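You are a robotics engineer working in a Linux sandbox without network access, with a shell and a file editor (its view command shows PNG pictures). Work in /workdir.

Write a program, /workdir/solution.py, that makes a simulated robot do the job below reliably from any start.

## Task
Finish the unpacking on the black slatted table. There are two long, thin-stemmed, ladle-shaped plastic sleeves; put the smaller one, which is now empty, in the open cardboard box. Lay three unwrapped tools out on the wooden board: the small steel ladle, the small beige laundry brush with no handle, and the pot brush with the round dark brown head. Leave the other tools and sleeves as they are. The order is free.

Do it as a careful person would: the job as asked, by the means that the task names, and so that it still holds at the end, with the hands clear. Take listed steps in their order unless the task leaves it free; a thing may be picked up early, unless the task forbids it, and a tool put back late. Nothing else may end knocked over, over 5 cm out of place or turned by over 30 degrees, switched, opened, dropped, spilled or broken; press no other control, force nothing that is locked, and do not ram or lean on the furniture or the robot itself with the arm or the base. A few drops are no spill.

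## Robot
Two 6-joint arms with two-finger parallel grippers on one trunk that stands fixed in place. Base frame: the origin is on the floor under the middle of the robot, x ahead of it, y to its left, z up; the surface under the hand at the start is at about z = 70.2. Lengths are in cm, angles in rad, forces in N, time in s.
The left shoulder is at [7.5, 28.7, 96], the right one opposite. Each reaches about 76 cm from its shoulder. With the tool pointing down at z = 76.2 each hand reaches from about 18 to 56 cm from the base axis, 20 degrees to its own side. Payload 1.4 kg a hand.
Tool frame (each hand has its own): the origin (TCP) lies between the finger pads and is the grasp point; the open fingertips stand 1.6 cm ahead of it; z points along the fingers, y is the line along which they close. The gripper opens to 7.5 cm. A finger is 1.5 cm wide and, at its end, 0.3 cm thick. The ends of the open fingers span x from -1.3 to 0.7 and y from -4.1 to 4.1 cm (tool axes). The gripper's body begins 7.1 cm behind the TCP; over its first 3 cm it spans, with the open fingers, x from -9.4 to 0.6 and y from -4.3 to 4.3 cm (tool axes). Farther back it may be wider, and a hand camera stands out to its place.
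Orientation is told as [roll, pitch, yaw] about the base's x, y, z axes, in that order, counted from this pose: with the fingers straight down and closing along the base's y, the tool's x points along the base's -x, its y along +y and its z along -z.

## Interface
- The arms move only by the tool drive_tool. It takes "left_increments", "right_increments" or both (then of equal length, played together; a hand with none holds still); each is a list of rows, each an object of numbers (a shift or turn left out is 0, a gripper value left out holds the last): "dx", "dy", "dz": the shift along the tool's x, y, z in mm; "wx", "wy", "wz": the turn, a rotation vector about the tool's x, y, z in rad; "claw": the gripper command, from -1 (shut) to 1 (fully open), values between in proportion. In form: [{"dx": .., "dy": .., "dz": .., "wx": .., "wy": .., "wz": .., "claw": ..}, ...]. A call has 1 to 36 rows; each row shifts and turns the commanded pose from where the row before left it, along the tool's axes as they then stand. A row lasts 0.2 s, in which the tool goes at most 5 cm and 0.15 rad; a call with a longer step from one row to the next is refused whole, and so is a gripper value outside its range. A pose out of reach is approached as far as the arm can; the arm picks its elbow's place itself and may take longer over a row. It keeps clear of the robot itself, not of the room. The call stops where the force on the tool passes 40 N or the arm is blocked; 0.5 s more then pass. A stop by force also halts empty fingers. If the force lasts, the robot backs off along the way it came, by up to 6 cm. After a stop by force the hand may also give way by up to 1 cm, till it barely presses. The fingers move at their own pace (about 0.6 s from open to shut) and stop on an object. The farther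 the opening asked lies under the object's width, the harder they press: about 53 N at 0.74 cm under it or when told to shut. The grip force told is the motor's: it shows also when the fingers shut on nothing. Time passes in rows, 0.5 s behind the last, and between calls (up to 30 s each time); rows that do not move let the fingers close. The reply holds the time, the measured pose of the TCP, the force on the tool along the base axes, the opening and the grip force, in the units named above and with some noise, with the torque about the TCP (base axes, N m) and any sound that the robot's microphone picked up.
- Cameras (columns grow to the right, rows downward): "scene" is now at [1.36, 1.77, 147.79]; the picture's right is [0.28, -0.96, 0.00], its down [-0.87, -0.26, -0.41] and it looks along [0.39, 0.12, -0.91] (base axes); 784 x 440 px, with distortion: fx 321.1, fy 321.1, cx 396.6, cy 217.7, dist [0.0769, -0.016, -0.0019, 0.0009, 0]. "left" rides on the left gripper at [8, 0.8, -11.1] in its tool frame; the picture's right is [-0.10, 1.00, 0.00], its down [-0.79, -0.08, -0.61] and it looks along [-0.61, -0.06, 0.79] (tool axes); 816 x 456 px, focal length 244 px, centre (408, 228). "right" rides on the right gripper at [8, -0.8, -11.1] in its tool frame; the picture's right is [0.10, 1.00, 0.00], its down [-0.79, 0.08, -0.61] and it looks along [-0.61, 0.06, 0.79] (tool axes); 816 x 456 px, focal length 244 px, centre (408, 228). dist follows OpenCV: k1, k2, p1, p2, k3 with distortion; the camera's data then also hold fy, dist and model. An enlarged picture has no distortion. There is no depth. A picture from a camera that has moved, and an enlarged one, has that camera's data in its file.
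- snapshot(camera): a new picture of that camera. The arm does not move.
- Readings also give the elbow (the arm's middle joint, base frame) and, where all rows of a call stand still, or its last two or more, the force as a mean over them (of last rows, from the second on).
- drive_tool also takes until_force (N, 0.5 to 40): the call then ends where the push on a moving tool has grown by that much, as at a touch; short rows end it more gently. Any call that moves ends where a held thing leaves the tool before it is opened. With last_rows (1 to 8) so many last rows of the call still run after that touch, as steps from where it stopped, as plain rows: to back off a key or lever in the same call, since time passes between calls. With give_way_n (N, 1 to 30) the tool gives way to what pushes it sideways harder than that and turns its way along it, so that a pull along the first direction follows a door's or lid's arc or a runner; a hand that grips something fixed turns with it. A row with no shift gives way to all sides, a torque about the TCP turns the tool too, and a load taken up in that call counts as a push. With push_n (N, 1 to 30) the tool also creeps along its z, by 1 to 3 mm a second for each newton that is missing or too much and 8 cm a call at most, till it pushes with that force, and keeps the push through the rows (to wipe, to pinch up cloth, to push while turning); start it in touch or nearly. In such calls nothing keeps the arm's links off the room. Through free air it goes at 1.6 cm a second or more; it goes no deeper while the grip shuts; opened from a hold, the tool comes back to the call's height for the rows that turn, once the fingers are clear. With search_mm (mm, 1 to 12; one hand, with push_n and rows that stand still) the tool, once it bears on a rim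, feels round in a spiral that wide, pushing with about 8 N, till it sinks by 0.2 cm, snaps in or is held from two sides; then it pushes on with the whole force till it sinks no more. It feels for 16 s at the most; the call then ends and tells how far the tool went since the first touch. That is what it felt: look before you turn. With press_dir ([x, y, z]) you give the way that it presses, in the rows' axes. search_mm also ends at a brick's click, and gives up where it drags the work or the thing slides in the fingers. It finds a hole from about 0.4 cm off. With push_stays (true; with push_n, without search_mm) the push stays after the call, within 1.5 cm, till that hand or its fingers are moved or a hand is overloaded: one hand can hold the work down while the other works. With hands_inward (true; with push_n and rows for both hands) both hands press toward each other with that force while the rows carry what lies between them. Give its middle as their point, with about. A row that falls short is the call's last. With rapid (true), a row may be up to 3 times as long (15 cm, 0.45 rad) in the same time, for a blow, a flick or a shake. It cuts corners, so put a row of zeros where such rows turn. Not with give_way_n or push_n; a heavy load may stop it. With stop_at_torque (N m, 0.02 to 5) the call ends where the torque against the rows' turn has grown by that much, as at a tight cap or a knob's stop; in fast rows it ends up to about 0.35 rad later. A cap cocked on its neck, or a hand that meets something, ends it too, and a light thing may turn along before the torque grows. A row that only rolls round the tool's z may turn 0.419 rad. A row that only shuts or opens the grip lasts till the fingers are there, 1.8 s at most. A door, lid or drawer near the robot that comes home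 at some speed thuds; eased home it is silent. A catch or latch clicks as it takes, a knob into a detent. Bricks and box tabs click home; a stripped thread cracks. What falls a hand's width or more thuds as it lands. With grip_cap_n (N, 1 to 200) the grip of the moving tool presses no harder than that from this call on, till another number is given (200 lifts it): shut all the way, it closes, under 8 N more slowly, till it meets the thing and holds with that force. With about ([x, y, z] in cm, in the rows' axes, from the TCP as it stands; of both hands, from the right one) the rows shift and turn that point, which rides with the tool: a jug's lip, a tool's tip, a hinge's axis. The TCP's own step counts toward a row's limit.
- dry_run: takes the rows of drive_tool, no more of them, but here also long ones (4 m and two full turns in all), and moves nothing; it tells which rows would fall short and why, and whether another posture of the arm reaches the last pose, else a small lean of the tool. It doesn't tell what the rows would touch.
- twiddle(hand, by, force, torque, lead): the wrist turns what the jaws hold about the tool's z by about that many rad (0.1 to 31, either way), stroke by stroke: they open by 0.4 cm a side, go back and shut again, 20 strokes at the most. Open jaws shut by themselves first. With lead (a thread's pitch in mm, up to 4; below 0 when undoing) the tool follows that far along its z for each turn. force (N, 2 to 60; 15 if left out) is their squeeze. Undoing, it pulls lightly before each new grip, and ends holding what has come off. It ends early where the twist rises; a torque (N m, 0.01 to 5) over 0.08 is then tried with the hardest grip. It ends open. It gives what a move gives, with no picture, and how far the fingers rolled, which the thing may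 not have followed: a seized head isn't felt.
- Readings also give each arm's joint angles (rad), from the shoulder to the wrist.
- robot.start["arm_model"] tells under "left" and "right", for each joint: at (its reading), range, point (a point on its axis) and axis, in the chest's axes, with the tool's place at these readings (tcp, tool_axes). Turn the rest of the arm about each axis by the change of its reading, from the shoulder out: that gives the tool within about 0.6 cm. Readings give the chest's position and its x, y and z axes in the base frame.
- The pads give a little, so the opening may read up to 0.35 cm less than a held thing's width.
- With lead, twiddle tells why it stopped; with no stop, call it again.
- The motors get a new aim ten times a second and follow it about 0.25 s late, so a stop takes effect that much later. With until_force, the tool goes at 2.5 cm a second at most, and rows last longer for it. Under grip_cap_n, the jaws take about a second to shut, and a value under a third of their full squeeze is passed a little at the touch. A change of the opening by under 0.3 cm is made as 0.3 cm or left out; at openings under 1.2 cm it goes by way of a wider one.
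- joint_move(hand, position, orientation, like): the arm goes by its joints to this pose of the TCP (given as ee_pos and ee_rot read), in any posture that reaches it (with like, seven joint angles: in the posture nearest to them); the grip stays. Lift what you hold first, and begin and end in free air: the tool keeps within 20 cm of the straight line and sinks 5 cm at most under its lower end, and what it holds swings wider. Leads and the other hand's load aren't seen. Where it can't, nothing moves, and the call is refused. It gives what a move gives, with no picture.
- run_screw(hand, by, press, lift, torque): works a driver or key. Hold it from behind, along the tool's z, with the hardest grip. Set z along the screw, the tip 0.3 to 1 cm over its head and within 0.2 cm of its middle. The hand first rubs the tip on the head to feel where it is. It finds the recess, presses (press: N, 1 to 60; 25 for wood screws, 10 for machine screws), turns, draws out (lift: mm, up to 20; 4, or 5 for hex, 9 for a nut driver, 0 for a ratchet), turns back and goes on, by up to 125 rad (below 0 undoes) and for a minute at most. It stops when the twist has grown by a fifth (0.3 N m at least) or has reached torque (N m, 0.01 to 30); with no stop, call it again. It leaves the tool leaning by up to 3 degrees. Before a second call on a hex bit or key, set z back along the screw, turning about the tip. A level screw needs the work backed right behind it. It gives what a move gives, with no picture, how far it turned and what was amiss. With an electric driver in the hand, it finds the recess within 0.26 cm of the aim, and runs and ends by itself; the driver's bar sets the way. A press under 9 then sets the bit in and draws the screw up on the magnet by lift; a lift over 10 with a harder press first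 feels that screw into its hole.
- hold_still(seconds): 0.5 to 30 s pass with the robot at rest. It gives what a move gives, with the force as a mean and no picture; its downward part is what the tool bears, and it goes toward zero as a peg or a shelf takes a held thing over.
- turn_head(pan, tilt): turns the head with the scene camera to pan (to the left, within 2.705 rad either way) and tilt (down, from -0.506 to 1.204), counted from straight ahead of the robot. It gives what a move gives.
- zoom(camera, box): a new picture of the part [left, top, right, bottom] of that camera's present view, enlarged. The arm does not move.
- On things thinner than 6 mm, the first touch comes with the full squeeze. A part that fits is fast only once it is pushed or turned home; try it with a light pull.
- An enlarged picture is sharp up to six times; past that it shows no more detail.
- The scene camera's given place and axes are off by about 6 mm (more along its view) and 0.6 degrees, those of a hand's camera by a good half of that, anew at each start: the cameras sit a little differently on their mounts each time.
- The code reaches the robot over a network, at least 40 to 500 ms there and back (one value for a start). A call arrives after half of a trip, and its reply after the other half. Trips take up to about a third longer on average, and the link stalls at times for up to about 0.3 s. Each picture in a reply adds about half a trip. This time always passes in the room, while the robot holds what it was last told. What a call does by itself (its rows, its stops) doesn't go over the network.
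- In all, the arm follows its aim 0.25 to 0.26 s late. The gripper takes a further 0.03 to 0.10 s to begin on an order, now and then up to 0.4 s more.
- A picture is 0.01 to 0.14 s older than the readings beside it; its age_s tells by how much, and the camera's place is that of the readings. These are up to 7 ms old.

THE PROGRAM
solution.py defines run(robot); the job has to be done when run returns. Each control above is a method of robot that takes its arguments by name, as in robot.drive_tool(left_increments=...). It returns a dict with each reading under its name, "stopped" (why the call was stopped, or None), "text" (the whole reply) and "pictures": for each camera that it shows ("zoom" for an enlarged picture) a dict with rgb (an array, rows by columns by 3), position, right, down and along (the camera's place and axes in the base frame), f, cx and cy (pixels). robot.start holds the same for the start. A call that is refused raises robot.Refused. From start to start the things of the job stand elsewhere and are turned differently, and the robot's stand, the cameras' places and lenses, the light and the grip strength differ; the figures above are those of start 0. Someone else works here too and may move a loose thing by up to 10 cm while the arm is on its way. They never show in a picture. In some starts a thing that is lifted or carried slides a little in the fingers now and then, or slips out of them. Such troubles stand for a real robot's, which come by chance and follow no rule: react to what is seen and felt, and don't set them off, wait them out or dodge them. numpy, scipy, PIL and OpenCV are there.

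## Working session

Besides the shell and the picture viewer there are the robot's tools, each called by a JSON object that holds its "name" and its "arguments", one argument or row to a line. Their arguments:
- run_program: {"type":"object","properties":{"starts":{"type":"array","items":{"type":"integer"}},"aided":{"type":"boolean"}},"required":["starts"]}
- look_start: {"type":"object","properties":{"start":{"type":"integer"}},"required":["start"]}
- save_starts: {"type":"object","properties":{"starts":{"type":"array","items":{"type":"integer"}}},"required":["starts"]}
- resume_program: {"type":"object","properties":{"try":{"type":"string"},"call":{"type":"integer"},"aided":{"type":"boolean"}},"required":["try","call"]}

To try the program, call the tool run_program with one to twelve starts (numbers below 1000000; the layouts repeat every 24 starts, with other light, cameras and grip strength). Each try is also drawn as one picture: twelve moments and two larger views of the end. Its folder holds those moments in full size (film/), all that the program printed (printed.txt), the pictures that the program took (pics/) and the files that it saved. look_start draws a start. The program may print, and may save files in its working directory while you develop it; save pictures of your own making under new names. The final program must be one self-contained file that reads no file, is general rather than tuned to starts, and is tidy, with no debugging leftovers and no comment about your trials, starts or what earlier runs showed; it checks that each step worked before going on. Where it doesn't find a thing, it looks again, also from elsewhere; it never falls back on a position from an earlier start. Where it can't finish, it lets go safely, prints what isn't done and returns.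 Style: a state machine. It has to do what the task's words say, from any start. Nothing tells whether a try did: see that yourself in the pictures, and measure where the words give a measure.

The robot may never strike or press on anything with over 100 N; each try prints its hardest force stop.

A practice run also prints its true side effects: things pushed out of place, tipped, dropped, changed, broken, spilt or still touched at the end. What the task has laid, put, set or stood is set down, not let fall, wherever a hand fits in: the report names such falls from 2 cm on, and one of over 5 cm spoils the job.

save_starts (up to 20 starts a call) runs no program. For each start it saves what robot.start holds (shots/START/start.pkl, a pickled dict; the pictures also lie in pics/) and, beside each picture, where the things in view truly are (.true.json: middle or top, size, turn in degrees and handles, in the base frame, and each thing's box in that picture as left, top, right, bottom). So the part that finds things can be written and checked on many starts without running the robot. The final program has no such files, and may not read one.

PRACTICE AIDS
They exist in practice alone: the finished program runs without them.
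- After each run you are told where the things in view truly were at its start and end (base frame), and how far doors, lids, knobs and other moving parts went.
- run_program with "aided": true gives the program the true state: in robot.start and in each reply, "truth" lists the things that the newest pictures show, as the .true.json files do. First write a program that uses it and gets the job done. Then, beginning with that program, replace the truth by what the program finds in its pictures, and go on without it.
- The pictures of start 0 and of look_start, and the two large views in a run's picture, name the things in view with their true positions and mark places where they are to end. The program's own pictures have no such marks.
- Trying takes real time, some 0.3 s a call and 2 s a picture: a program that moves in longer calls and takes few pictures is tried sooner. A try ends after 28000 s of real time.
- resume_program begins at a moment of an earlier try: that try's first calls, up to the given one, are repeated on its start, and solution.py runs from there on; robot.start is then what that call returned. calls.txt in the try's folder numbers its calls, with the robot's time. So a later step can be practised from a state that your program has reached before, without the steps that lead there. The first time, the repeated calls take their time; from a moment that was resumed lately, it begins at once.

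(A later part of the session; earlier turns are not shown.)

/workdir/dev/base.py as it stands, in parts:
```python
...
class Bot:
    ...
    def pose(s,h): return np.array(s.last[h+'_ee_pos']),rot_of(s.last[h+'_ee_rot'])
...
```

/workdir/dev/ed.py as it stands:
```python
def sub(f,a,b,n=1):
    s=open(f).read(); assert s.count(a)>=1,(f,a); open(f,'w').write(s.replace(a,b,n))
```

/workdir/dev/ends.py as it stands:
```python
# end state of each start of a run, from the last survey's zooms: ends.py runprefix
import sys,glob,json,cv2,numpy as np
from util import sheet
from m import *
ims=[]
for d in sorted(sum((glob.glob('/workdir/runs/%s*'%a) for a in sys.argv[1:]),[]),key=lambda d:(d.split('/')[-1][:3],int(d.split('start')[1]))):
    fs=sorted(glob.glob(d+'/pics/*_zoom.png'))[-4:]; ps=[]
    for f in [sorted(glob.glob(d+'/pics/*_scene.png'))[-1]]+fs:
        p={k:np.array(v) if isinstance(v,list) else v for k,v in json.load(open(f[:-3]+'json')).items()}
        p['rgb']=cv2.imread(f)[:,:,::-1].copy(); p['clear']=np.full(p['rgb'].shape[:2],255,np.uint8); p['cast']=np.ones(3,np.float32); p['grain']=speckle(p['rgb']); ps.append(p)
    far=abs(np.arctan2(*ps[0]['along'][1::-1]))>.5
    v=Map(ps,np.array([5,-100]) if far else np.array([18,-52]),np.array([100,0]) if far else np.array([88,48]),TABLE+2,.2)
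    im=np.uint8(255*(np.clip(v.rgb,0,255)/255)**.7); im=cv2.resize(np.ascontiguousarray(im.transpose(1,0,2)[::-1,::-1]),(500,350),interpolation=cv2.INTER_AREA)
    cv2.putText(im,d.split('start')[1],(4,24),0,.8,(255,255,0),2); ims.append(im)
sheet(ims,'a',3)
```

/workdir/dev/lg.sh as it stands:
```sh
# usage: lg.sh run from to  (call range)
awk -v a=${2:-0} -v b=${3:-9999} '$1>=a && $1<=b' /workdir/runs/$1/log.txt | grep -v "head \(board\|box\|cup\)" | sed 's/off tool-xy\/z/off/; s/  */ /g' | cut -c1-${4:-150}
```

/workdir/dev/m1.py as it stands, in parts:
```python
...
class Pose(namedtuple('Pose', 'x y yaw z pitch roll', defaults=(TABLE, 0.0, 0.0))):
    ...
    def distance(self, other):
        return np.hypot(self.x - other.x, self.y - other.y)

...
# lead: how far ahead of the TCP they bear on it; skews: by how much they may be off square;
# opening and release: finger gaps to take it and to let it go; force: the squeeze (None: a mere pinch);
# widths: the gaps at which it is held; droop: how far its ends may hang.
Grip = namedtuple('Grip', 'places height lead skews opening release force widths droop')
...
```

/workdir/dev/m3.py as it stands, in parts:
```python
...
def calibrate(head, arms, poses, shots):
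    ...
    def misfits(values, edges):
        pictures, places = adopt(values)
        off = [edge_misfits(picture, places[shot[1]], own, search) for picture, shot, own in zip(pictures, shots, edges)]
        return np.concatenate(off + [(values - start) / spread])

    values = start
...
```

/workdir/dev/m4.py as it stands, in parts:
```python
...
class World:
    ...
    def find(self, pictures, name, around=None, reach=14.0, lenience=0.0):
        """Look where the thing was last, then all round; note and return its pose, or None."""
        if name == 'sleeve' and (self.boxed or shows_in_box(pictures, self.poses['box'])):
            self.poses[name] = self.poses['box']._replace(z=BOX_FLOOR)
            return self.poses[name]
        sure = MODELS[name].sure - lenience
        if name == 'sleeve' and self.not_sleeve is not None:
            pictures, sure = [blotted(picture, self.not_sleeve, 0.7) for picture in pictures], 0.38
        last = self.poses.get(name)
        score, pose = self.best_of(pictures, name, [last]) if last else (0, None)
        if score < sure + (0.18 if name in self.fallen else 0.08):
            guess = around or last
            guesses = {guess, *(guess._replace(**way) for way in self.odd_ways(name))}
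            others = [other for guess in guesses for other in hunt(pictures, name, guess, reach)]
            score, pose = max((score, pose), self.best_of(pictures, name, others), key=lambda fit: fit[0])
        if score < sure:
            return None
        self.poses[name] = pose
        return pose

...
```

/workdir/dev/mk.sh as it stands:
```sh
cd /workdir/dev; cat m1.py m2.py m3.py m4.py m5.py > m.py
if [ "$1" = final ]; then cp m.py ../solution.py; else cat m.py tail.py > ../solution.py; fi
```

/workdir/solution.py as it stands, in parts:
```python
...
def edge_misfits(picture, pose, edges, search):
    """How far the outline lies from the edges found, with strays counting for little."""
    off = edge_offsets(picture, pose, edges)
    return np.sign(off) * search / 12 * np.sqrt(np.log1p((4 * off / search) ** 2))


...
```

View /workdir/pics/a.png

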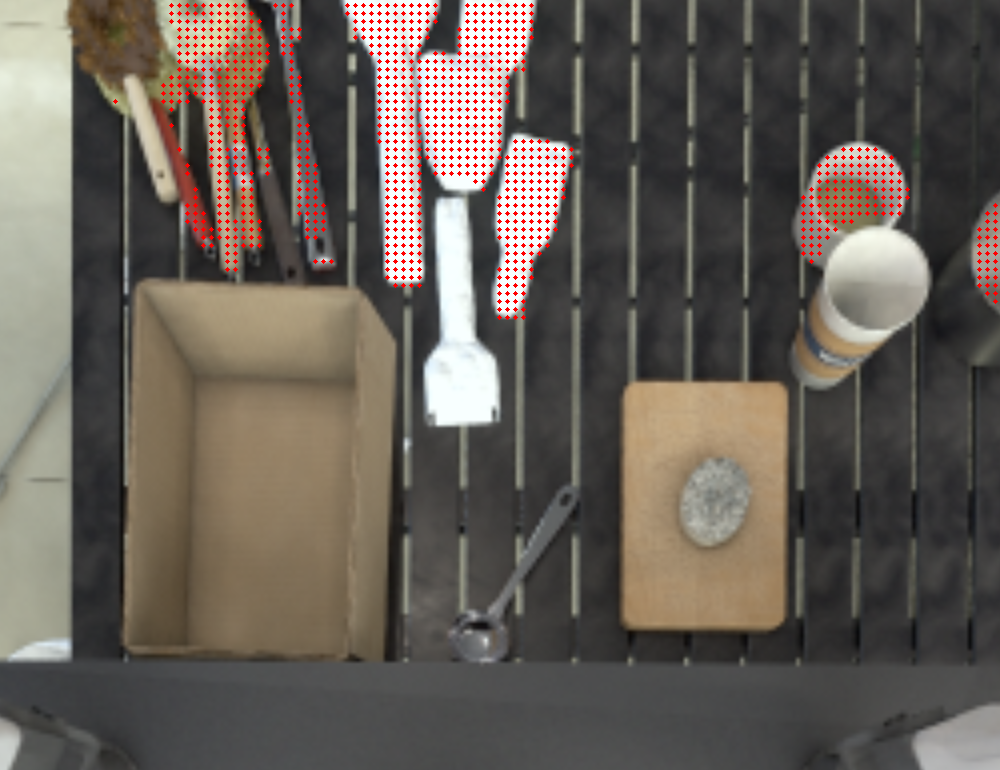

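{"name": "run_program", "arguments": {
  "starts": [78,79,82,86,89,90,91,92,93,94,95,96],
  "aided": true
}}

```text
start 78: the program ran to its end; ended at 433 s after 193 calls; force stops 0; side effects: none; picture: runs/066_start78/film.png
truly, at the start (base frame, cm): sauce ladle sleeve middle [54.9, -8.5, 70.9]; dispatch carton middle [38.6, 17.6, 76.7], turned 88.0 degrees; sauce ladle middle [23.8, -9.9, 70.6], turned 20.0 degrees; wooden board middle [35.0, -33.0, 71.3], turned 0.0 degrees; laundry brush middle [60.6, -35.8, 71.4], turned -75.0 degrees; coir pot brush middle [72.7, 22.1, 74.6], turned 16.0 degrees; paper cup middle [50.5, -45.0, 75.8], turned -90.0 degrees
truly, at the end (base frame, cm): sauce ladle sleeve middle [37.9, 20.7, 71.8]; dispatch carton middle [38.6, 17.6, 76.7], turned 88.0 degrees; sauce ladle middle [35.4, -27.6, 73.0], turned -6.0 degrees; wooden board middle [35.0, -33.0, 71.3], turned 0.0 degrees; laundry brush middle [27.3, -32.9, 73.6], turned -82.0 degrees; coir pot brush middle [35.5, -37.1, 74.0], turned 15.0 degrees; paper cup middle [50.5, -45.0, 75.8], turned -90.0 degrees
Interrupted in carry: stopped in row 6 (right hand): the held thing left the tool; the commanded pose is now the measured one
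Done: the sleeve is in the box, the tools on the board.

start 79: the program ran to its end; ended at 372 s after 193 calls; force stops 0; side effects: none; picture: runs/066_start79/film.png
truly, at the start (base frame, cm): sauce ladle sleeve middle [54.9, -8.5, 70.9]; dispatch carton middle [31.8, 14.6, 76.7], turned -95.0 degrees; sauce ladle middle [24.1, -12.3, 70.6], turned -3.0 degrees; wooden board middle [35.0, -33.0, 71.3], turned 0.0 degrees; laundry brush middle [60.6, -35.8, 71.4], turned -68.0 degrees; coir pot brush middle [72.7, 22.1, 74.6], turned 16.0 degrees; paper cup middle [50.5, -45.0, 75.8], turned -90.0 degrees
truly, at the end (base frame, cm): sauce ladle sleeve middle [32.0, 15.0, 71.9]; dispatch carton middle [31.8, 14.6, 76.7], turned -95.0 degrees; sauce ladle middle [36.3, -27.6, 73.0], turned -5.0 degrees; wooden board middle [35.0, -33.0, 71.3], turned 0.0 degrees; laundry brush middle [26.9, -33.9, 73.6], turned -81.0 degrees; coir pot brush middle [38.1, -36.9, 74.0], turned 14.0 degrees; paper cup middle [50.5, -45.0, 75.8], turned -90.0 degrees
Interrupted in grasp: the fingers closed to 0.0 cm on the ladle
Done: the sleeve is in the box, the tools on the board.

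start 82: the program ran to its end; ended at 388 s after 181 calls; force stops 0; side effects: none; picture: runs/066_start82/film.png
truly, at the start (base frame, cm): sauce ladle sleeve middle [54.9, 1.5, 70.9]; dispatch carton middle [26.9, 21.6, 76.7], turned 90.0 degrees; sauce ladle middle [27.4, -7.2, 70.8], turned -23.0 degrees; wooden board middle [35.0, -23.0, 71.3], turned 0.0 degrees; laundry brush middle [58.9, -17.7, 71.4], turned -113.0 degrees; coir pot brush middle [72.7, 32.1, 74.6], turned 16.0 degrees; paper cup middle [50.5, -35.0, 75.8], turned -90.0 degrees; burnt milk pan middle [57.0, -60.0, 75.1], turned -80.0 degrees; oil dish middle [63.5, -36.5, 72.5], turned -90.0 degrees
truly, at the end (base frame, cm): sauce ladle sleeve middle [26.5, 20.8, 71.8]; dispatch carton middle [26.9, 21.6, 76.7], turned 90.0 degrees; sauce ladle middle [37.2, -17.5, 73.0], turned -6.0 degrees; wooden board middle [35.0, -23.0, 71.3], turned 0.0 degrees; laundry brush middle [28.4, -22.5, 73.6], turned 15.0 degrees; coir pot brush middle [36.1, -26.3, 74.0], turned 14.0 degrees
Interrupted in begin: stopped (left hand): the arm was blocked (arm near the robot's body); the commanded pose is now the measured one
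Done: the sleeve is in the box, the tools on the board.

start 86: the program ran to its end; ended at 363 s after 200 calls; force stops 0; side effects: none; picture: runs/066_start86/film.png
truly, at the start (base frame, cm): sauce ladle sleeve middle [54.9, 1.5, 70.9]; dispatch carton middle [33.1, 18.9, 76.7], turned -2.0 degrees; sauce ladle middle [28.1, -4.6, 70.8], turned 149.0 degrees; wooden board middle [35.0, -23.0, 71.3], turned 0.0 degrees; laundry brush middle [62.5, -21.0, 71.4], turned -68.0 degrees; coir pot brush middle [72.7, 32.1, 74.6], turned 16.0 degrees; paper cup middle [50.5, -35.0, 75.8], turned -90.0 degrees; oil dish middle [63.5, -36.5, 72.5], turned -90.0 degrees; burnt milk pan middle [57.0, -60.0, 75.1], turned -80.0 degrees
truly, at the end (base frame, cm): sauce ladle sleeve middle [32.5, 18.7, 71.7]; dispatch carton middle [33.1, 18.9, 76.7], turned -2.0 degrees; sauce ladle middle [35.5, -18.2, 73.0], turned -174.0 degrees; wooden board middle [35.0, -23.0, 71.3], turned 0.0 degrees; laundry brush middle [34.2, -23.5, 73.6], turned -10.0 degrees; coir pot brush middle [38.1, -27.9, 74.0], turned 14.0 degrees
Done: the sleeve is in the box, the tools on the board.

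start 89: the program ran to its end; ended at 323 s after 172 calls; force stops 0; side effects: none; picture: runs/066_start89/film.png
truly, at the start (base frame, cm): sauce ladle sleeve middle [54.9, -8.5, 70.9]; dispatch carton middle [29.7, 11.8, 76.7], turned -90.0 degrees; sauce ladle middle [31.1, -17.0, 70.8], turned -21.0 degrees; wooden board middle [35.0, -33.0, 71.3], turned 0.0 degrees; laundry brush middle [59.4, -27.6, 71.4], turned -21.0 degrees; coir pot brush middle [72.7, 22.1, 74.6], turned 16.0 degrees; paper cup middle [50.5, -45.0, 75.8], turned -90.0 degrees
truly, at the end (base frame, cm): sauce ladle sleeve middle [30.1, 11.4, 72.0]; dispatch carton middle [29.7, 11.8, 76.7], turned -90.0 degrees; sauce ladle middle [36.6, -27.8, 73.0], turned -6.0 degrees; wooden board middle [35.0, -33.0, 71.3], turned 0.0 degrees; laundry brush middle [27.7, -33.3, 73.6], turned -100.0 degrees; coir pot brush middle [37.2, -36.9, 74.0], turned 13.0 degrees; paper cup middle [50.5, -45.0, 75.8], turned -90.0 degrees
Done: the sleeve is in the box, the tools on the board.

start 90: the program ran to its end; ended at 448 s after 234 calls; force stops 0; side effects: none; picture: runs/066_start90/film.png
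truly, at the start (base frame, cm): sauce ladle sleeve middle [59.9, -3.5, 70.9]; dispatch carton middle [31.9, 15.1, 76.7], turned -82.0 degrees; sauce ladle middle [46.6, -13.8, 70.8], turned -172.0 degrees; wooden board middle [40.0, -28.0, 71.3], turned 0.0 degrees; laundry brush middle [64.2, -22.3, 71.4], turned -95.0 degrees; coir pot brush middle [77.7, 27.1, 74.6], turned 16.0 degrees; paper cup middle [55.5, -40.0, 75.8], turned -90.0 degrees
truly, at the end (base frame, cm): sauce ladle sleeve middle [33.0, 15.8, 71.8]; dispatch carton middle [32.0, 16.5, 76.7], turned -80.0 degrees; sauce ladle middle [39.3, -32.3, 73.0], turned 172.0 degrees; wooden board middle [40.0, -28.0, 71.3], turned 0.0 degrees; laundry brush middle [37.0, -26.6, 73.6], turned 150.0 degrees; coir pot brush middle [43.8, -23.1, 74.0], turned -23.0 degrees
Interrupted in carry: stopped in row 7 (right hand): the held thing left the tool; the commanded pose is now the measured one
Done: the sleeve is in the box, the tools on the board.

start 91: the program ran to its end; ended at 364 s after 171 calls; force stops 0; side effects: none; picture: runs/066_start91/film.png
truly, at the start (base frame, cm): sauce ladle sleeve middle [54.9, -8.5, 70.9]; dispatch carton middle [32.7, 16.6, 76.7], turned 84.0 degrees; sauce ladle middle [23.8, -13.6, 70.6], turned 12.0 degrees; wooden board middle [35.0, -33.0, 71.3], turned 0.0 degrees; laundry brush middle [55.0, -30.1, 71.4], turned -123.0 degrees; coir pot brush middle [72.7, 22.1, 74.6], turned 16.0 degrees; paper cup middle [50.5, -45.0, 75.8], turned -90.0 degrees
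truly, at the end (base frame, cm): sauce ladle sleeve middle [33.1, 17.6, 71.7]; dispatch carton middle [32.7, 16.6, 76.7], turned 84.0 degrees; sauce ladle middle [35.9, -28.6, 73.0], turned -7.0 degrees; wooden board middle [35.0, -33.0, 71.3], turned 0.0 degrees; laundry brush middle [28.4, -34.0, 73.6], turned 165.0 degrees; coir pot brush middle [36.9, -38.5, 74.0], turned 14.0 degrees; paper cup middle [50.5, -45.0, 75.8], turned -90.0 degrees
Done: the sleeve is in the box, the tools on the board.

start 92: the program ran to its end; ended at 358 s after 180 calls; force stops 0; side effects: none; picture: runs/066_start92/film.png
truly, at the start (base frame, cm): sauce ladle sleeve middle [59.9, -3.5, 70.9]; dispatch carton middle [36.5, 15.9, 76.7], turned 165.0 degrees; sauce ladle middle [29.3, -7.7, 70.6], turned -8.0 degrees; wooden board middle [40.0, -28.0, 71.3], turned 0.0 degrees; laundry brush middle [66.8, -22.6, 71.4], turned -41.0 degrees; coir pot brush middle [77.7, 27.1, 74.6], turned 16.0 degrees; paper cup middle [55.5, -40.0, 75.8], turned -90.0 degrees
truly, at the end (base frame, cm): sauce ladle sleeve middle [39.9, 15.5, 71.7]; dispatch carton middle [36.5, 15.9, 76.7], turned 165.0 degrees; sauce ladle middle [42.0, -22.9, 73.0], turned -6.0 degrees; wooden board middle [40.0, -28.0, 71.3], turned 0.0 degrees; laundry brush middle [32.3, -31.2, 73.6], turned -53.0 degrees; coir pot brush middle [40.9, -28.7, 74.0], turned -27.0 degrees
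Done: the sleeve is in the box, the tools on the board.

start 93: the program ran to its end; ended at 426 s after 194 calls; force stops 0; side effects: none; picture: runs/066_start93/film.png
truly, at the start (base frame, cm): sauce ladle sleeve middle [54.9, -8.5, 70.9]; dispatch carton middle [35.3, 15.5, 76.7], turned 168.0 degrees; sauce ladle middle [23.8, -15.8, 70.6], turned -20.0 degrees; wooden board middle [35.0, -33.0, 71.3], turned 0.0 degrees; laundry brush middle [64.6, -30.3, 71.4], turned -68.0 degrees; coir pot brush middle [72.7, 22.1, 74.6], turned 16.0 degrees; paper cup middle [50.5, -45.0, 75.8], turned -90.0 degrees
truly, at the end (base frame, cm): sauce ladle sleeve middle [38.0, 15.0, 71.7]; dispatch carton middle [34.1, 15.7, 76.7], turned 169.0 degrees; sauce ladle middle [35.8, -27.4, 73.0], turned -6.0 degrees; wooden board middle [35.0, -33.0, 71.3], turned 0.0 degrees; laundry brush middle [27.5, -33.9, 73.6], turned -96.0 degrees; coir pot brush middle [38.0, -37.0, 74.0], turned 14.0 degrees; paper cup middle [50.5, -45.0, 75.8], turned -90.0 degrees
Done: the sleeve is in the box, the tools on the board.

start 94: the program ran to its end; ended at 324 s after 172 calls; force stops 0; side effects: none; picture: runs/066_start94/film.png
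truly, at the start (base frame, cm): sauce ladle sleeve middle [59.9, -3.5, 70.9]; dispatch carton middle [34.1, 16.1, 76.7], turned 92.0 degrees; sauce ladle middle [34.0, -12.3, 70.8], turned -21.0 degrees; wooden board middle [40.0, -28.0, 71.3], turned 0.0 degrees; laundry brush middle [68.5, -31.9, 71.4], turned -178.0 degrees; coir pot brush middle [77.7, 27.1, 74.6], turned 16.0 degrees; paper cup middle [55.5, -40.0, 75.8], turned -90.0 degrees
truly, at the end (base frame, cm): sauce ladle sleeve middle [33.2, 17.5, 71.9]; dispatch carton middle [34.1, 16.1, 76.7], turned 92.0 degrees; sauce ladle middle [42.4, -32.9, 73.0], turned 8.0 degrees; wooden board middle [40.0, -28.0, 71.3], turned 0.0 degrees; laundry brush middle [33.5, -28.3, 73.6], turned 163.0 degrees; coir pot brush middle [40.9, -23.5, 74.0], turned -22.0 degrees
Done: the sleeve is in the box, the tools on the board.

start 95: the program ran to its end; ended at 434 s after 196 calls; force stops 0; side effects: none; picture: runs/066_start95/film.png
truly, at the start (base frame, cm): sauce ladle sleeve middle [54.9, 1.5, 70.9]; dispatch carton middle [35.3, 19.8, 76.7], turned 3.0 degrees; sauce ladle middle [28.5, -7.7, 70.8], turned -179.0 degrees; wooden board middle [35.0, -23.0, 71.3], turned 0.0 degrees; laundry brush middle [69.4, -15.3, 71.4], turned 109.0 degrees; coir pot brush middle [72.7, 32.1, 74.6], turned 16.0 degrees; paper cup middle [50.5, -35.0, 75.8], turned -90.0 degrees
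truly, at the end (base frame, cm): sauce ladle sleeve middle [36.6, 21.3, 71.9]; dispatch carton middle [35.2, 19.8, 76.7], turned 3.0 degrees; sauce ladle middle [35.0, -27.4, 73.0], turned 173.0 degrees; wooden board middle [35.0, -23.0, 71.3], turned 0.0 degrees; laundry brush middle [33.8, -22.7, 73.6], turned 168.0 degrees; coir pot brush middle [37.5, -18.6, 74.0], turned -19.0 degrees
Interrupted in grasp: the fingers closed to 0.0 cm on the pot brush
Done: the sleeve is in the box, the tools on the board.

start 96: the program ran to its end; ended at 392 s after 174 calls; force stops 0; side effects: none; picture: runs/066_start96/film.png
truly, at the start (base frame, cm): sauce ladle sleeve middle [59.9, -3.5, 70.9]; dispatch carton middle [34.7, 16.8, 76.7], turned -90.0 degrees; sauce ladle middle [28.4, -12.7, 70.6], turned -1.0 degrees; wooden board middle [40.0, -28.0, 71.3], turned 0.0 degrees; laundry brush middle [61.0, -27.5, 71.4], turned -155.0 degrees; coir pot brush middle [77.7, 27.1, 74.6], turned 16.0 degrees; paper cup middle [55.5, -40.0, 75.8], turned -90.0 degrees
truly, at the end (base frame, cm): sauce ladle sleeve middle [34.6, 17.1, 71.8]; dispatch carton middle [34.7, 16.8, 76.7], turned -90.0 degrees; sauce ladle middle [41.5, -22.8, 73.0], turned -6.0 degrees; wooden board middle [40.0, -28.0, 71.3], turned 0.0 degrees; laundry brush middle [33.1, -27.7, 73.6], turned 169.0 degrees; coir pot brush middle [41.0, -31.7, 74.0], turned 11.0 degrees
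Done: the sleeve is in the box, the tools on the board.
```

```bash
cd /workdir/runs; for d in 066_*; do echo "$d $(grep -E 'shut pinch|shut rise' $d/log.txt | sed 's/.*shut//' | tr '\n' ' ') $(grep -E 'head \[' $d/log.txt | sed 's/.*left/L/; s/boarderr.*//')"; done; cd ../dev; grep -n SHIFT ../runs/066_*/log.txt | cut -c8-170 | head -20; n=$(grep "closed to" ../runs/066_start79/log.txt | awk '{print $1}'); sh lg.sh 066_start79 $((n-14)) $n 150 | grep -v "head"; n=$(grep "closed to" ../runs/066_start95/log.txt | awk '{print $1}'); sh lg.sh 066_start95 $((n-15)) $((n+25)) 150 | grep -v "head [sl]"
```

```text
066_start78  pinch 0.18 4.8  rise 3.4 squeeze 4.1  L[-0.02 0.02 -0.18][-0.0 -0.4 1.5]0.38 right[-0.01 0.01 -0.56][-0.5 -0.1 1.3]0.12 
066_start79  pinch 0.17 3.9  rise 3.8 squeeze 4.4  L[0.16 -0.03 -0.52][-2.5 -0.4 -1.0]0.20 right[-0.04 0.17 -0.58][-3.8 1.4 -1.1]-0.07 
066_start82  pinch 0.19 4.1  rise 3.1 squeeze 4.1  L[-0.01 0.09 -0.24][-0.5 1.2 1.4]0.17 right[0.12 -0.02 -0.14][-0.3 -3.2 0.2]-0.08 
066_start86  pinch 0.22 3.7  rise 3.1 squeeze 3.2  L[-0.02 -0.00 -0.28][0.4 1.4 -1.5]0.13 right[0.14 -0.05 -0.30][0.2 0.6 -1.8]-0.25 
066_start89  pinch 0.23 1.3  rise 3.3 squeeze 1.6  L[-0.05 -0.01 -0.27][2.2 -0.5 1.8]0.04 right[-0.10 -0.03 -0.73][1.8 3.7 -1.4]0.15 
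066_start90  pinch 0.22 2.1  rise 3.1 squeeze 2.1  L[0.05 0.07 -0.52][-1.9 2.1 -3.2]-0.36 right[-0.01 -0.01 0.03][-1.6 -2.6 -2.2]-0.10 
066_start91  pinch 0.21 0.8  rise 3.2 squeeze 0.8  L[0.05 0.22 -0.05][-5.7 0.6 -1.9]0.62 right[-0.01 -0.01 -0.07][0.5 -1.0 -0.1]-0.38 
066_start92  pinch 0.18 5.3  rise 3.1 squeeze 5.3  L[0.00 -0.05 -0.61][-1.7 0.2 -3.8]0.36 right[0.03 0.12 -0.52][-1.7 -0.4 -3.6]-0.41 
066_start93  pinch 0.21 3.6  rise 3.9 squeeze 3.4  L[0.19 -0.11 -0.61][0.8 -4.3 1.1]0.34 right[0.10 0.12 -0.62][-2.9 -1.3 2.3]0.23 
066_start94  pinch 0.2 5.2  rise 3.6 squeeze 5.2  L[0.03 0.04 -0.47][-1.1 1.2 -3.5]-0.06 right[-0.19 0.01 -0.46][-0.4 -1.1 0.5]-0.10 
066_start95  pinch 0.19 4.1  rise 3.5 squeeze 3.6  L[0.15 -0.03 -0.61][0.5 -3.7 -0.9]0.07 right[-0.09 -0.08 0.01][-1.7 -2.2 0.2]-0.39 
066_start96  pinch 0.2 1.2  rise 3.1 squeeze 0.6  L[0.21 -0.23 -0.73][4.5 -2.7 0.1]-0.02 right[-0.20 0.07 -0.41][-0.6 3.3 4.0]0.13 
/066_start90/log.txt:106:128 259.9 SHIFT dispatch carton [-0.1 0.3 0.5] [17.07, -58.88, 100.96] [32.81, 17.88, 76.62]
/066_start90/log.txt:107:129 260.9 SHIFT dispatch carton [0.0 0.1 0.3] [17.07, -58.88, 100.96] [33.0, 18.18, 76.23]
/066_start90/log.txt:109:130 262.2 SHIFT dispatch carton [0.2 0.9 -0.8] [17.07, -58.88, 100.97] [32.21, 16.32, 74.04]
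/066_start93/log.txt:129:149 321.8 SHIFT dispatch carton [-0.3 0.0 0.0] [17.35, -58.81, 100.91] [68.99, 21.28, 74.36]
/066_start93/log.txt:133:152 333.8 SHIFT dispatch carton [-0.4 0.1 0.0] [17.33, -58.8, 100.9] [57.15, 5.44, 96.58]
 53 109.6 CHOOSE
 53 109.6 APPROACH
 55 120.3 ALIGN
 56 121.2 settle [25.3 -12.0 78.3] off [-0.01 -0.06 -0.10] rot [0.3 0.1 0.1] lag [0.2 0.0 0.2]
 57 121.2 find#23 hand ladle [0.65] [22.9 -11.7 -3.0 70.2] err [-1.2 0.6 0.0]
 58 123.2 settle [25.1 -11.8 75.7] off [0.10 -0.02 0.07] rot [0.1 -0.1 -0.1] lag [0.3 0.0 0.3]
 59 123.2 find#24 hand ladle [0.66] [22.8 -11.7 -3.0 70.2] err [-1.3 0.6 0.0]
 60 124.6 settle [25.0 -11.8 75.7] off [-0.02 0.01 0.01] rot [-0.2 0.2 0.0] lag [0.3 0.0 0.3]
 60 124.6 GRASP
 62 129.1 settle [25.0 -11.8 72.3] off [0.02 0.13 0.13] rot [-0.4 -0.1 0.0] lag [0.1 0.1 0.3]
 63 132.0 shut 0.0
 63 132.0 PRINT Interrupted in grasp: the fingers closed to 0.0 cm on the ladle
 63 132.0 RECOVER
135 304.8 find#53 head pot brush [0.72] [72.2 32.8 16.0 73.1] err [-0.9 0.5 0.0]
135 304.8 CHOOSE
135 304.8 plan pot brush left merit -0.15 place -4.8 head 0 lean 35 -> [37.8 -17.6 -13.7 72.4] cpu 0.6
135 304.8 APPROACH
137 318.7 ALIGN
138 319.9 settle [67.2 31.3 79.8] off [0.11 -0.06 -0.20] rot [0.4 -0.3 0.1] lag [-0.2 -0.2 -0.6]
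139 319.9 fit#54 [72.1 33.7 17.1 73.1 16.9] err [-1.1 1.5 1.1]
142 325.1 settle [67.1 32.2 77.2] off [-0.08 -0.04 -0.38] rot [0.0 0.0 -0.1] lag [-0.1 -0.3 -0.1]
143 325.1 fit#55 [72.1 33.3 16.8 72.9 16.1] err [-1.1 1.1 0.8]
146 329.8 settle [67.1 31.8 77.1] off [-0.22 -0.02 -0.46] rot [-0.0 0.5 0.2] lag [0.1 0.1 0.3]
146 329.8 GRASP
148 333.2 settle [67.1 31.8 73.7] off [0.00 -0.12 0.20] rot [0.2 -0.1 0.1] lag [0.0 0.0 0.4]
149 335.6 shut 0.03
149 335.6 PRINT Interrupted in grasp: the fingers closed to 0.0 cm on the pot brush
149 335.6 RECOVER
151 339.2 SURVEY
157 345.8 find#62 head pot brush [0.67] [72.9 33.0 16.8 73.1] err [-0.6 0.7 0.8]
157 345.8 CHOOSE
157 345.8 plan pot brush left merit -0.17 place -4.8 head 0 lean 41 -> [37.8 -17.6 -13.7 72.4] cpu 0.6
157 345.8 APPROACH
159 360.1 ALIGN
160 361.6 settle [67.8 31.5 79.8] off [-0.17 -0.14 -0.19] rot [0.1 0.1 -0.0] lag [0.1 -0.4 0.8]
161 361.6 fit#63 [72.8 32.6 16.9 72.4 21.2] err [-0.7 0.3 0.9]
164 366.9 settle [67.7 31.0 76.1] off [0.00 0.15 -0.20] rot [-0.3 0.2 -0.1] lag [0.3 0.1 0.6]
165 366.9 fit#64 [72.8 32.1 16.2 72.2 22.0] err [-0.6 -0.1 0.2]
168 371.4 settle [67.8 30.7 75.9] off [-0.10 -0.04 -0.30] rot [0.0 0.1 -0.1] lag [-0.1 0.2 -0.3]
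168 371.4 GRASP
174 380.6 settle [67.8 30.7 72.5] off [0.30 -0.05 0.33] rot [0.0 -0.4 -0.3] lag [1.5 -0.0 2.2]
```

```bash
cd /workdir/dev; for i in 1 2 3 4 5; do cp m$i.py bak66_m$i.py; done; cat > e22.py <<'E'
from ed import sub
sub('m4.py','''        if score < sure:
            return None
''','''        where_laid = name in self.laid and last and pose.distance(last) < 2
        if score < sure - (0.1 if where_laid else 0):
            return None
''')
sub('m3.py','''        off = [edge_misfits(picture, places[shot[1]], own, search) for picture, shot, own in zip(pictures, shots, edges)]
''','''        off = [edge_misfits(picture, places[shot[1]], own, search)
               for picture, shot, own in zip(pictures, shots, edges)]
''')
sub('m1.py','''# opening and release: finger gaps to take it and to let it go; force: the squeeze (None: a mere pinch);
''','''# opening and release: finger gaps to take it and to let it go; force: the squeeze, None for a mere pinch;
''')
E
python3 e22.py; sh mk.sh final; cd ..; python3 -c "import solution"; awk 'length>120{print FILENAME": "FNR}' solution.py; python3 -m pyflakes solution.py 2>&1 | head; cd dev; python3 t36.py 057_start86 93 ladle | head -9; grep -n "self.balks\b\|def stroke\|CREEP" ../solution.py | head -12
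```

```text
python3.13: No module named pyflakes
board [ 35.85 -23.42   0.    70.2    0.     0.  ]
box [ 3.44e+01  1.88e+01 -3.00e-02  7.02e+01  0.00e+00  0.00e+00]
cup [ 51.35 -35.55   0.    70.2    0.     0.  ]
sleeve [5.615e+01 1.100e+00 5.000e-02 7.020e+01 0.000e+00 0.000e+00]
ladle [29.11 -5.11  2.61 70.2   0.    0.  ]
laundry brush [ 35.59 -23.91   2.97  72.4    0.     0.  ]
pot brush [74.9  31.84  0.26 73.1   0.3   0.  ]
1.00 0.01 right [2.2  0.   0.17] None
1.00 0.08 left [ 2.2   3.14 -0.17] None
530:FREE_PACE, LADEN_PACE, FINE_PACE, CREEP_PACE = 3.2, 1.5, 0.8, 0.04    # cm a row
1198:    def stroke(self, pose):
1284:        self.balks = 0      # how often it would not go down where it was brought
1634:            self.balks += 1
1650:        self.load, self.swing, self.balks, self.arm.top_pace = None, 0.0, 0, FREE_PACE
1681:            arm.top_pace = max(CREEP_PACE, arm.top_pace / 5)
1685:        if self.balks > 1:
1688:        if name == 'sleeve' and not self.balks and np.hypot(*(arm.frame[0] - self.put_frame()[0])[:2]) < 5:
```

{"name": "run_program", "arguments": {
  "starts": [121,122,123,124,125,126,127,128,129,130,131,132]
}}

```text
start 121: the program ran to its end; ended at 527 s after 213 calls; force stops 0; side effects: none; picture: runs/067_start121/film.png
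truly, at the start (base frame, cm): sauce ladle sleeve middle [45.0, -40.1, 70.9]; dispatch carton middle [48.7, -76.2, 76.7], turned -128.0 degrees; sauce ladle middle [71.6, -58.3, 70.5], turned 134.0 degrees; wooden board middle [76.4, -36.8, 71.3], turned 135.0 degrees; laundry brush middle [47.9, -20.4, 71.4], turned -36.0 degrees; coir pot brush middle [10.8, -49.1, 74.6], turned 151.0 degrees; laundry brush sleeve middle [33.0, -27.5, 71.8]; ladle sleeve middle [26.4, -30.2, 71.1]; laundry brush middle [32.6, -27.2, 71.4], turned 137.0 degrees; nylon pot brush middle [17.9, -46.0, 73.9], turned 139.0 degrees; wok turner middle [17.7, -36.0, 71.1], turned 145.0 degrees; shoe brush sleeve middle [24.7, -13.8, 71.4]; shoe brush middle [22.9, -15.1, 71.9], turned 126.0 degrees; flat brush middle [43.8, -29.6, 71.5], turned 124.0 degrees; skimmer middle [16.7, -41.0, 71.3], turned 150.0 degrees; sisal pot brush middle [18.2, -44.2, 71.9], turned 144.0 degrees
truly, at the end (base frame, cm): sauce ladle sleeve middle [53.4, -76.2, 71.8]; dispatch carton middle [48.6, -76.1, 76.7], turned -128.0 degrees; sauce ladle middle [71.6, -58.3, 70.5], turned 134.0 degrees; wooden board middle [76.4, -36.8, 71.3], turned 135.0 degrees; laundry brush middle [74.1, -29.3, 73.6], turned -19.0 degrees; coir pot brush middle [78.6, -41.4, 74.0], turned 12.0 degrees; red-handled pot brush middle [13.7, -49.1, 71.6], turned 156.0 degrees; nylon pot brush middle [17.9, -46.0, 73.9], turned 139.0 degrees; sisal pot brush middle [18.2, -44.2, 71.9], turned 144.0 degrees; skimmer middle [16.7, -41.0, 71.3], turned 150.0 degrees; wok turner middle [17.7, -36.0, 71.1], turned 145.0 degrees
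Interrupted in survey: stopped in row 35 (right hand): the arm was blocked; the commanded pose is now the measured one
Not done: ladle.

start 122: the program ran to its end; ended at 340 s after 173 calls; force stops 0; side effects: none; picture: runs/067_start122/film.png
truly, at the start (base frame, cm): sauce ladle sleeve middle [54.9, -3.5, 70.9]; dispatch carton middle [29.7, 16.8, 76.7], turned -90.0 degrees; sauce ladle middle [29.5, -14.2, 70.8], turned 180.0 degrees; wooden board middle [35.0, -28.0, 71.3], turned 0.0 degrees; laundry brush middle [57.7, -28.2, 71.4], turned -120.0 degrees; coir pot brush middle [72.7, 27.1, 74.6], turned 16.0 degrees; paper cup middle [50.5, -40.0, 75.8], turned -90.0 degrees
truly, at the end (base frame, cm): sauce ladle sleeve middle [30.3, 18.6, 71.7]; dispatch carton middle [29.7, 16.8, 76.7], turned -90.0 degrees; sauce ladle middle [34.4, -32.8, 73.0], turned 174.0 degrees; wooden board middle [35.0, -28.0, 71.3], turned 0.0 degrees; laundry brush middle [32.9, -27.6, 73.6], turned 161.0 degrees; coir pot brush middle [38.2, -22.8, 74.0], turned -17.0 degrees
Done: the sleeve is in the box, the tools on the board.

start 123: the program ran to its end; ended at 452 s after 193 calls; force stops 0; side effects: brush coir was dropped, not set down; coir pot brush was let fall 12 cm into its place; picture: runs/067_start123/film.png
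truly, at the start (base frame, cm): sauce ladle sleeve middle [54.9, -8.5, 70.9]; dispatch carton middle [31.6, 15.2, 76.7], turned -78.0 degrees; sauce ladle middle [23.5, -15.7, 70.6], turned -8.0 degrees; wooden board middle [35.0, -33.0, 71.3], turned 0.0 degrees; laundry brush middle [66.5, -25.4, 71.4], turned -26.0 degrees; coir pot brush middle [72.7, 22.1, 74.6], turned 16.0 degrees; paper cup middle [50.5, -45.0, 75.8], turned -90.0 degrees
truly, at the end (base frame, cm): sauce ladle sleeve middle [31.7, 18.0, 71.9]; dispatch carton middle [31.6, 15.2, 76.7], turned -78.0 degrees; sauce ladle middle [36.3, -27.5, 73.0], turned -7.0 degrees; wooden board middle [35.0, -33.0, 71.3], turned 0.0 degrees; laundry brush middle [27.5, -33.1, 73.6], turned -74.0 degrees; coir pot brush middle [22.5, -12.8, 71.7], turned -23.0 degrees; paper cup middle [50.5, -45.0, 75.8], turned -90.0 degrees
Interrupted in carry: stopped in row 20 (right hand): the held thing left the tool; the commanded pose is now the measured one
Not done: pot brush.

start 124: the program ran to its end; ended at 372 s after 184 calls; force stops 0; side effects: none; picture: runs/067_start124/film.png
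truly, at the start (base frame, cm): sauce ladle sleeve middle [59.9, -3.5, 70.9]; dispatch carton middle [37.3, 12.5, 76.7], turned -178.0 degrees; sauce ladle middle [29.0, -10.5, 70.6], turned -16.0 degrees; wooden board middle [40.0, -28.0, 71.3], turned 0.0 degrees; laundry brush middle [66.4, -22.5, 71.4], turned -175.0 degrees; coir pot brush middle [77.7, 27.1, 74.6], turned 16.0 degrees; paper cup middle [55.5, -40.0, 75.8], turned -90.0 degrees
truly, at the end (base frame, cm): sauce ladle sleeve middle [37.6, 9.8, 71.7]; dispatch carton middle [36.9, 12.6, 76.7], turned -177.0 degrees; sauce ladle middle [39.1, -27.5, 73.0], turned 36.0 degrees; wooden board middle [40.0, -28.0, 71.3], turned 0.0 degrees; laundry brush middle [33.1, -24.9, 73.6], turned 141.0 degrees; coir pot brush middle [42.8, -31.8, 74.0], turned 16.0 degrees
Done: the sleeve is in the box, the tools on the board.

start 125: the program ran to its end; ended at 413 s after 171 calls; force stops 0; side effects: none; picture: runs/067_start125/film.png
truly, at the start (base frame, cm): sauce ladle sleeve middle [59.9, -3.5, 70.9]; dispatch carton middle [38.2, 21.4, 76.7], turned 79.0 degrees; sauce ladle middle [33.1, -9.5, 70.8], turned 19.0 degrees; wooden board middle [40.0, -28.0, 71.3], turned 0.0 degrees; laundry brush middle [67.9, -30.1, 71.4], turned -179.0 degrees; coir pot brush middle [77.7, 27.1, 74.6], turned 16.0 degrees; paper cup middle [55.5, -40.0, 75.8], turned -90.0 degrees
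truly, at the end (base frame, cm): sauce ladle sleeve middle [38.2, 23.7, 71.9]; dispatch carton middle [38.2, 21.4, 76.7], turned 79.0 degrees; sauce ladle middle [39.3, -27.6, 73.0], turned 36.0 degrees; wooden board middle [40.0, -28.0, 71.3], turned 0.0 degrees; laundry brush middle [32.9, -24.8, 73.6], turned 142.0 degrees; coir pot brush middle [42.7, -31.7, 74.0], turned 16.0 degrees
Done: the sleeve is in the box, the tools on the board.

start 126: the program ran to its end; ended at 333 s after 180 calls; force stops 0; side effects: none; picture: runs/067_start126/film.png
truly, at the start (base frame, cm): sauce ladle sleeve middle [54.9, -8.5, 70.9]; dispatch carton middle [38.6, 17.6, 76.7], turned 88.0 degrees; sauce ladle middle [23.8, -9.9, 70.6], turned 20.0 degrees; wooden board middle [35.0, -33.0, 71.3], turned 0.0 degrees; laundry brush middle [60.6, -35.8, 71.4], turned -75.0 degrees; coir pot brush middle [72.7, 22.1, 74.6], turned 16.0 degrees; paper cup middle [50.5, -45.0, 75.8], turned -90.0 degrees
truly, at the end (base frame, cm): sauce ladle sleeve middle [38.7, 19.7, 71.7]; dispatch carton middle [38.6, 17.6, 76.7], turned 88.0 degrees; sauce ladle middle [36.6, -27.6, 73.0], turned -6.0 degrees; wooden board middle [35.0, -33.0, 71.3], turned 0.0 degrees; laundry brush middle [27.5, -33.0, 73.6], turned -85.0 degrees; coir pot brush middle [36.9, -36.9, 74.0], turned 15.0 degrees; paper cup middle [50.5, -45.0, 75.8], turned -90.0 degrees
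Done: the sleeve is in the box, the tools on the board.

start 127: the program ran to its end; ended at 501 s after 209 calls; force stops 0; side effects: none; picture: runs/067_start127/film.png
truly, at the start (base frame, cm): sauce ladle sleeve middle [54.9, -8.5, 70.9]; dispatch carton middle [31.8, 14.6, 76.7], turned -95.0 degrees; sauce ladle middle [24.1, -12.3, 70.6], turned -3.0 degrees; wooden board middle [35.0, -33.0, 71.3], turned 0.0 degrees; laundry brush middle [60.6, -35.8, 71.4], turned -68.0 degrees; coir pot brush middle [72.7, 22.1, 74.6], turned 16.0 degrees; paper cup middle [50.5, -45.0, 75.8], turned -90.0 degrees
truly, at the end (base frame, cm): sauce ladle sleeve middle [33.0, 15.2, 71.8]; dispatch carton middle [31.8, 14.6, 76.7], turned -95.0 degrees; sauce ladle middle [35.9, -28.1, 73.0], turned -7.0 degrees; wooden board middle [35.0, -33.0, 71.3], turned 0.0 degrees; laundry brush middle [27.6, -32.8, 73.6], turned 166.0 degrees; coir pot brush middle [34.3, -36.9, 74.0], turned 13.0 degrees; paper cup middle [50.5, -45.0, 75.8], turned -90.0 degrees
Done: the sleeve is in the box, the tools on the board.

start 128: the program ran to its end; ended at 421 s after 199 calls; force stops 0; side effects: none; picture: runs/067_start128/film.png
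truly, at the start (base frame, cm): sauce ladle sleeve middle [59.9, -3.5, 70.9]; dispatch carton middle [35.1, 22.7, 76.7], turned -85.0 degrees; sauce ladle middle [28.7, -12.9, 70.6], turned -22.0 degrees; wooden board middle [40.0, -28.0, 71.3], turned 0.0 degrees; laundry brush middle [71.9, -30.7, 71.4], turned 102.0 degrees; coir pot brush middle [77.7, 27.1, 74.6], turned 16.0 degrees; paper cup middle [55.5, -40.0, 75.8], turned -90.0 degrees
truly, at the end (base frame, cm): sauce ladle sleeve middle [34.2, 23.4, 71.8]; dispatch carton middle [35.1, 22.7, 76.7], turned -85.0 degrees; sauce ladle middle [42.0, -22.9, 73.0], turned -7.0 degrees; wooden board middle [40.0, -28.0, 71.3], turned 0.0 degrees; laundry brush middle [33.5, -27.9, 73.6], turned -156.0 degrees; coir pot brush middle [40.4, -32.0, 74.0], turned 14.0 degrees
Done: the sleeve is in the box, the tools on the board.

start 129: the program ran to its end; ended at 351 s after 187 calls; force stops 0; side effects: none; picture: runs/067_start129/film.png
truly, at the start (base frame, cm): sauce ladle sleeve middle [54.9, 1.5, 70.9]; dispatch carton middle [28.2, 16.5, 76.7], turned -95.0 degrees; sauce ladle middle [35.5, -8.4, 70.8], turned 171.0 degrees; wooden board middle [35.0, -23.0, 71.3], turned 0.0 degrees; laundry brush middle [56.4, -15.2, 71.4], turned 170.0 degrees; coir pot brush middle [72.7, 32.1, 74.6], turned 16.0 degrees; paper cup middle [50.5, -35.0, 75.8], turned -90.0 degrees
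truly, at the end (base frame, cm): sauce ladle sleeve middle [28.4, 18.7, 71.8]; dispatch carton middle [28.2, 16.5, 76.7], turned -95.0 degrees; sauce ladle middle [34.8, -16.4, 73.0], turned -172.0 degrees; wooden board middle [35.0, -23.0, 71.3], turned 0.0 degrees; laundry brush middle [33.8, -23.1, 73.6], turned 166.0 degrees; coir pot brush middle [37.7, -27.3, 74.0], turned 14.0 degrees
Done: the sleeve is in the box, the tools on the board.

start 130: the program ran to its end; ended at 366 s after 171 calls; force stops 0; side effects: none; picture: runs/067_start130/film.png
truly, at the start (base frame, cm): sauce ladle sleeve middle [54.9, 1.5, 70.9]; dispatch carton middle [26.9, 21.6, 76.7], turned 90.0 degrees; sauce ladle middle [27.4, -7.2, 70.8], turned -23.0 degrees; wooden board middle [35.0, -23.0, 71.3], turned 0.0 degrees; laundry brush middle [58.9, -17.7, 71.4], turned -113.0 degrees; coir pot brush middle [72.7, 32.1, 74.6], turned 16.0 degrees; paper cup middle [50.5, -35.0, 75.8], turned -90.0 degrees; burnt milk pan middle [57.0, -60.0, 75.1], turned -80.0 degrees; oil dish middle [63.5, -36.5, 72.5], turned -90.0 degrees
truly, at the end (base frame, cm): sauce ladle sleeve middle [26.4, 20.3, 71.8]; dispatch carton middle [26.9, 21.6, 76.7], turned 90.0 degrees; sauce ladle middle [32.6, -23.1, 73.0], turned 36.0 degrees; wooden board middle [35.0, -23.0, 71.3], turned 0.0 degrees; laundry brush middle [26.6, -19.2, 73.6], turned -108.0 degrees; coir pot brush middle [37.4, -27.3, 74.0], turned 16.0 degrees
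Done: the sleeve is in the box, the tools on the board.

start 131: the program ran to its end; ended at 384 s after 210 calls; force stops 0; side effects: none; picture: runs/067_start131/film.png
truly, at the start (base frame, cm): sauce ladle sleeve middle [59.9, -3.5, 70.9]; dispatch carton middle [32.2, 18.0, 76.7], turned 80.0 degrees; sauce ladle middle [28.8, -11.6, 70.6], turned -13.0 degrees; wooden board middle [40.0, -28.0, 71.3], turned 0.0 degrees; laundry brush middle [63.9, -19.6, 71.4], turned 174.0 degrees; coir pot brush middle [77.7, 27.1, 74.6], turned 16.0 degrees
truly, at the end (base frame, cm): sauce ladle sleeve middle [31.1, 19.8, 71.9]; dispatch carton middle [32.2, 18.0, 76.7], turned 80.0 degrees; sauce ladle middle [39.0, -26.9, 73.0], turned 34.0 degrees; wooden board middle [40.0, -28.0, 71.3], turned 0.0 degrees; laundry brush middle [33.3, -24.2, 73.6], turned 140.0 degrees; coir pot brush middle [42.5, -31.5, 74.0], turned 14.0 degrees
Interrupted in grasp: the fingers closed to 0.2 cm on the sleeve
Done: the sleeve is in the box, the tools on the board.

start 132: the program ran to its end; ended at 366 s after 177 calls; force stops 0; side effects: none; picture: runs/067_start132/film.png
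truly, at the start (base frame, cm): sauce ladle sleeve middle [54.9, -8.5, 70.9]; dispatch carton middle [26.9, 15.4, 76.7], turned -90.0 degrees; sauce ladle middle [31.5, -12.8, 70.8], turned -174.0 degrees; wooden board middle [35.0, -33.0, 71.3], turned 0.0 degrees; laundry brush middle [64.7, -28.0, 71.4], turned 41.0 degrees; coir pot brush middle [72.7, 22.1, 74.6], turned 16.0 degrees; paper cup middle [50.5, -45.0, 75.8], turned -90.0 degrees; flat brush sleeve middle [62.8, -15.0, 71.0]; oil dish middle [63.5, -46.5, 72.5], turned -90.0 degrees; red-handled pot brush middle [70.6, 20.1, 71.6], turned 21.0 degrees; nylon pot brush middle [69.8, 14.8, 73.9], turned 4.0 degrees; skimmer middle [74.2, 12.2, 71.3], turned 15.0 degrees; sisal pot brush middle [70.8, 13.4, 71.9], turned 9.0 degrees; laundry brush sleeve middle [72.3, -8.9, 71.8]; burnt milk pan middle [57.0, -70.0, 75.1], turned -80.0 degrees
truly, at the end (base frame, cm): sauce ladle sleeve middle [26.1, 15.5, 71.9]; dispatch carton middle [26.9, 15.4, 76.7], turned -90.0 degrees; sauce ladle middle [34.2, -38.1, 73.0], turned 174.0 degrees; wooden board middle [35.0, -33.0, 71.3], turned 0.0 degrees; laundry brush middle [32.4, -32.4, 73.6], turned -27.0 degrees; coir pot brush middle [37.9, -28.2, 74.0], turned -14.0 degrees; paper cup middle [50.5, -45.0, 75.8], turned -90.0 degrees
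Done: the sleeve is in the box, the tools on the board.
```

```bash
cd /workdir/dev; for i in 1 2 3 4 5; do cp m$i.py bak67_m$i.py; done; cp ../solution.py final67.py; python3 ends.py 067
```

```text
(no output)
```

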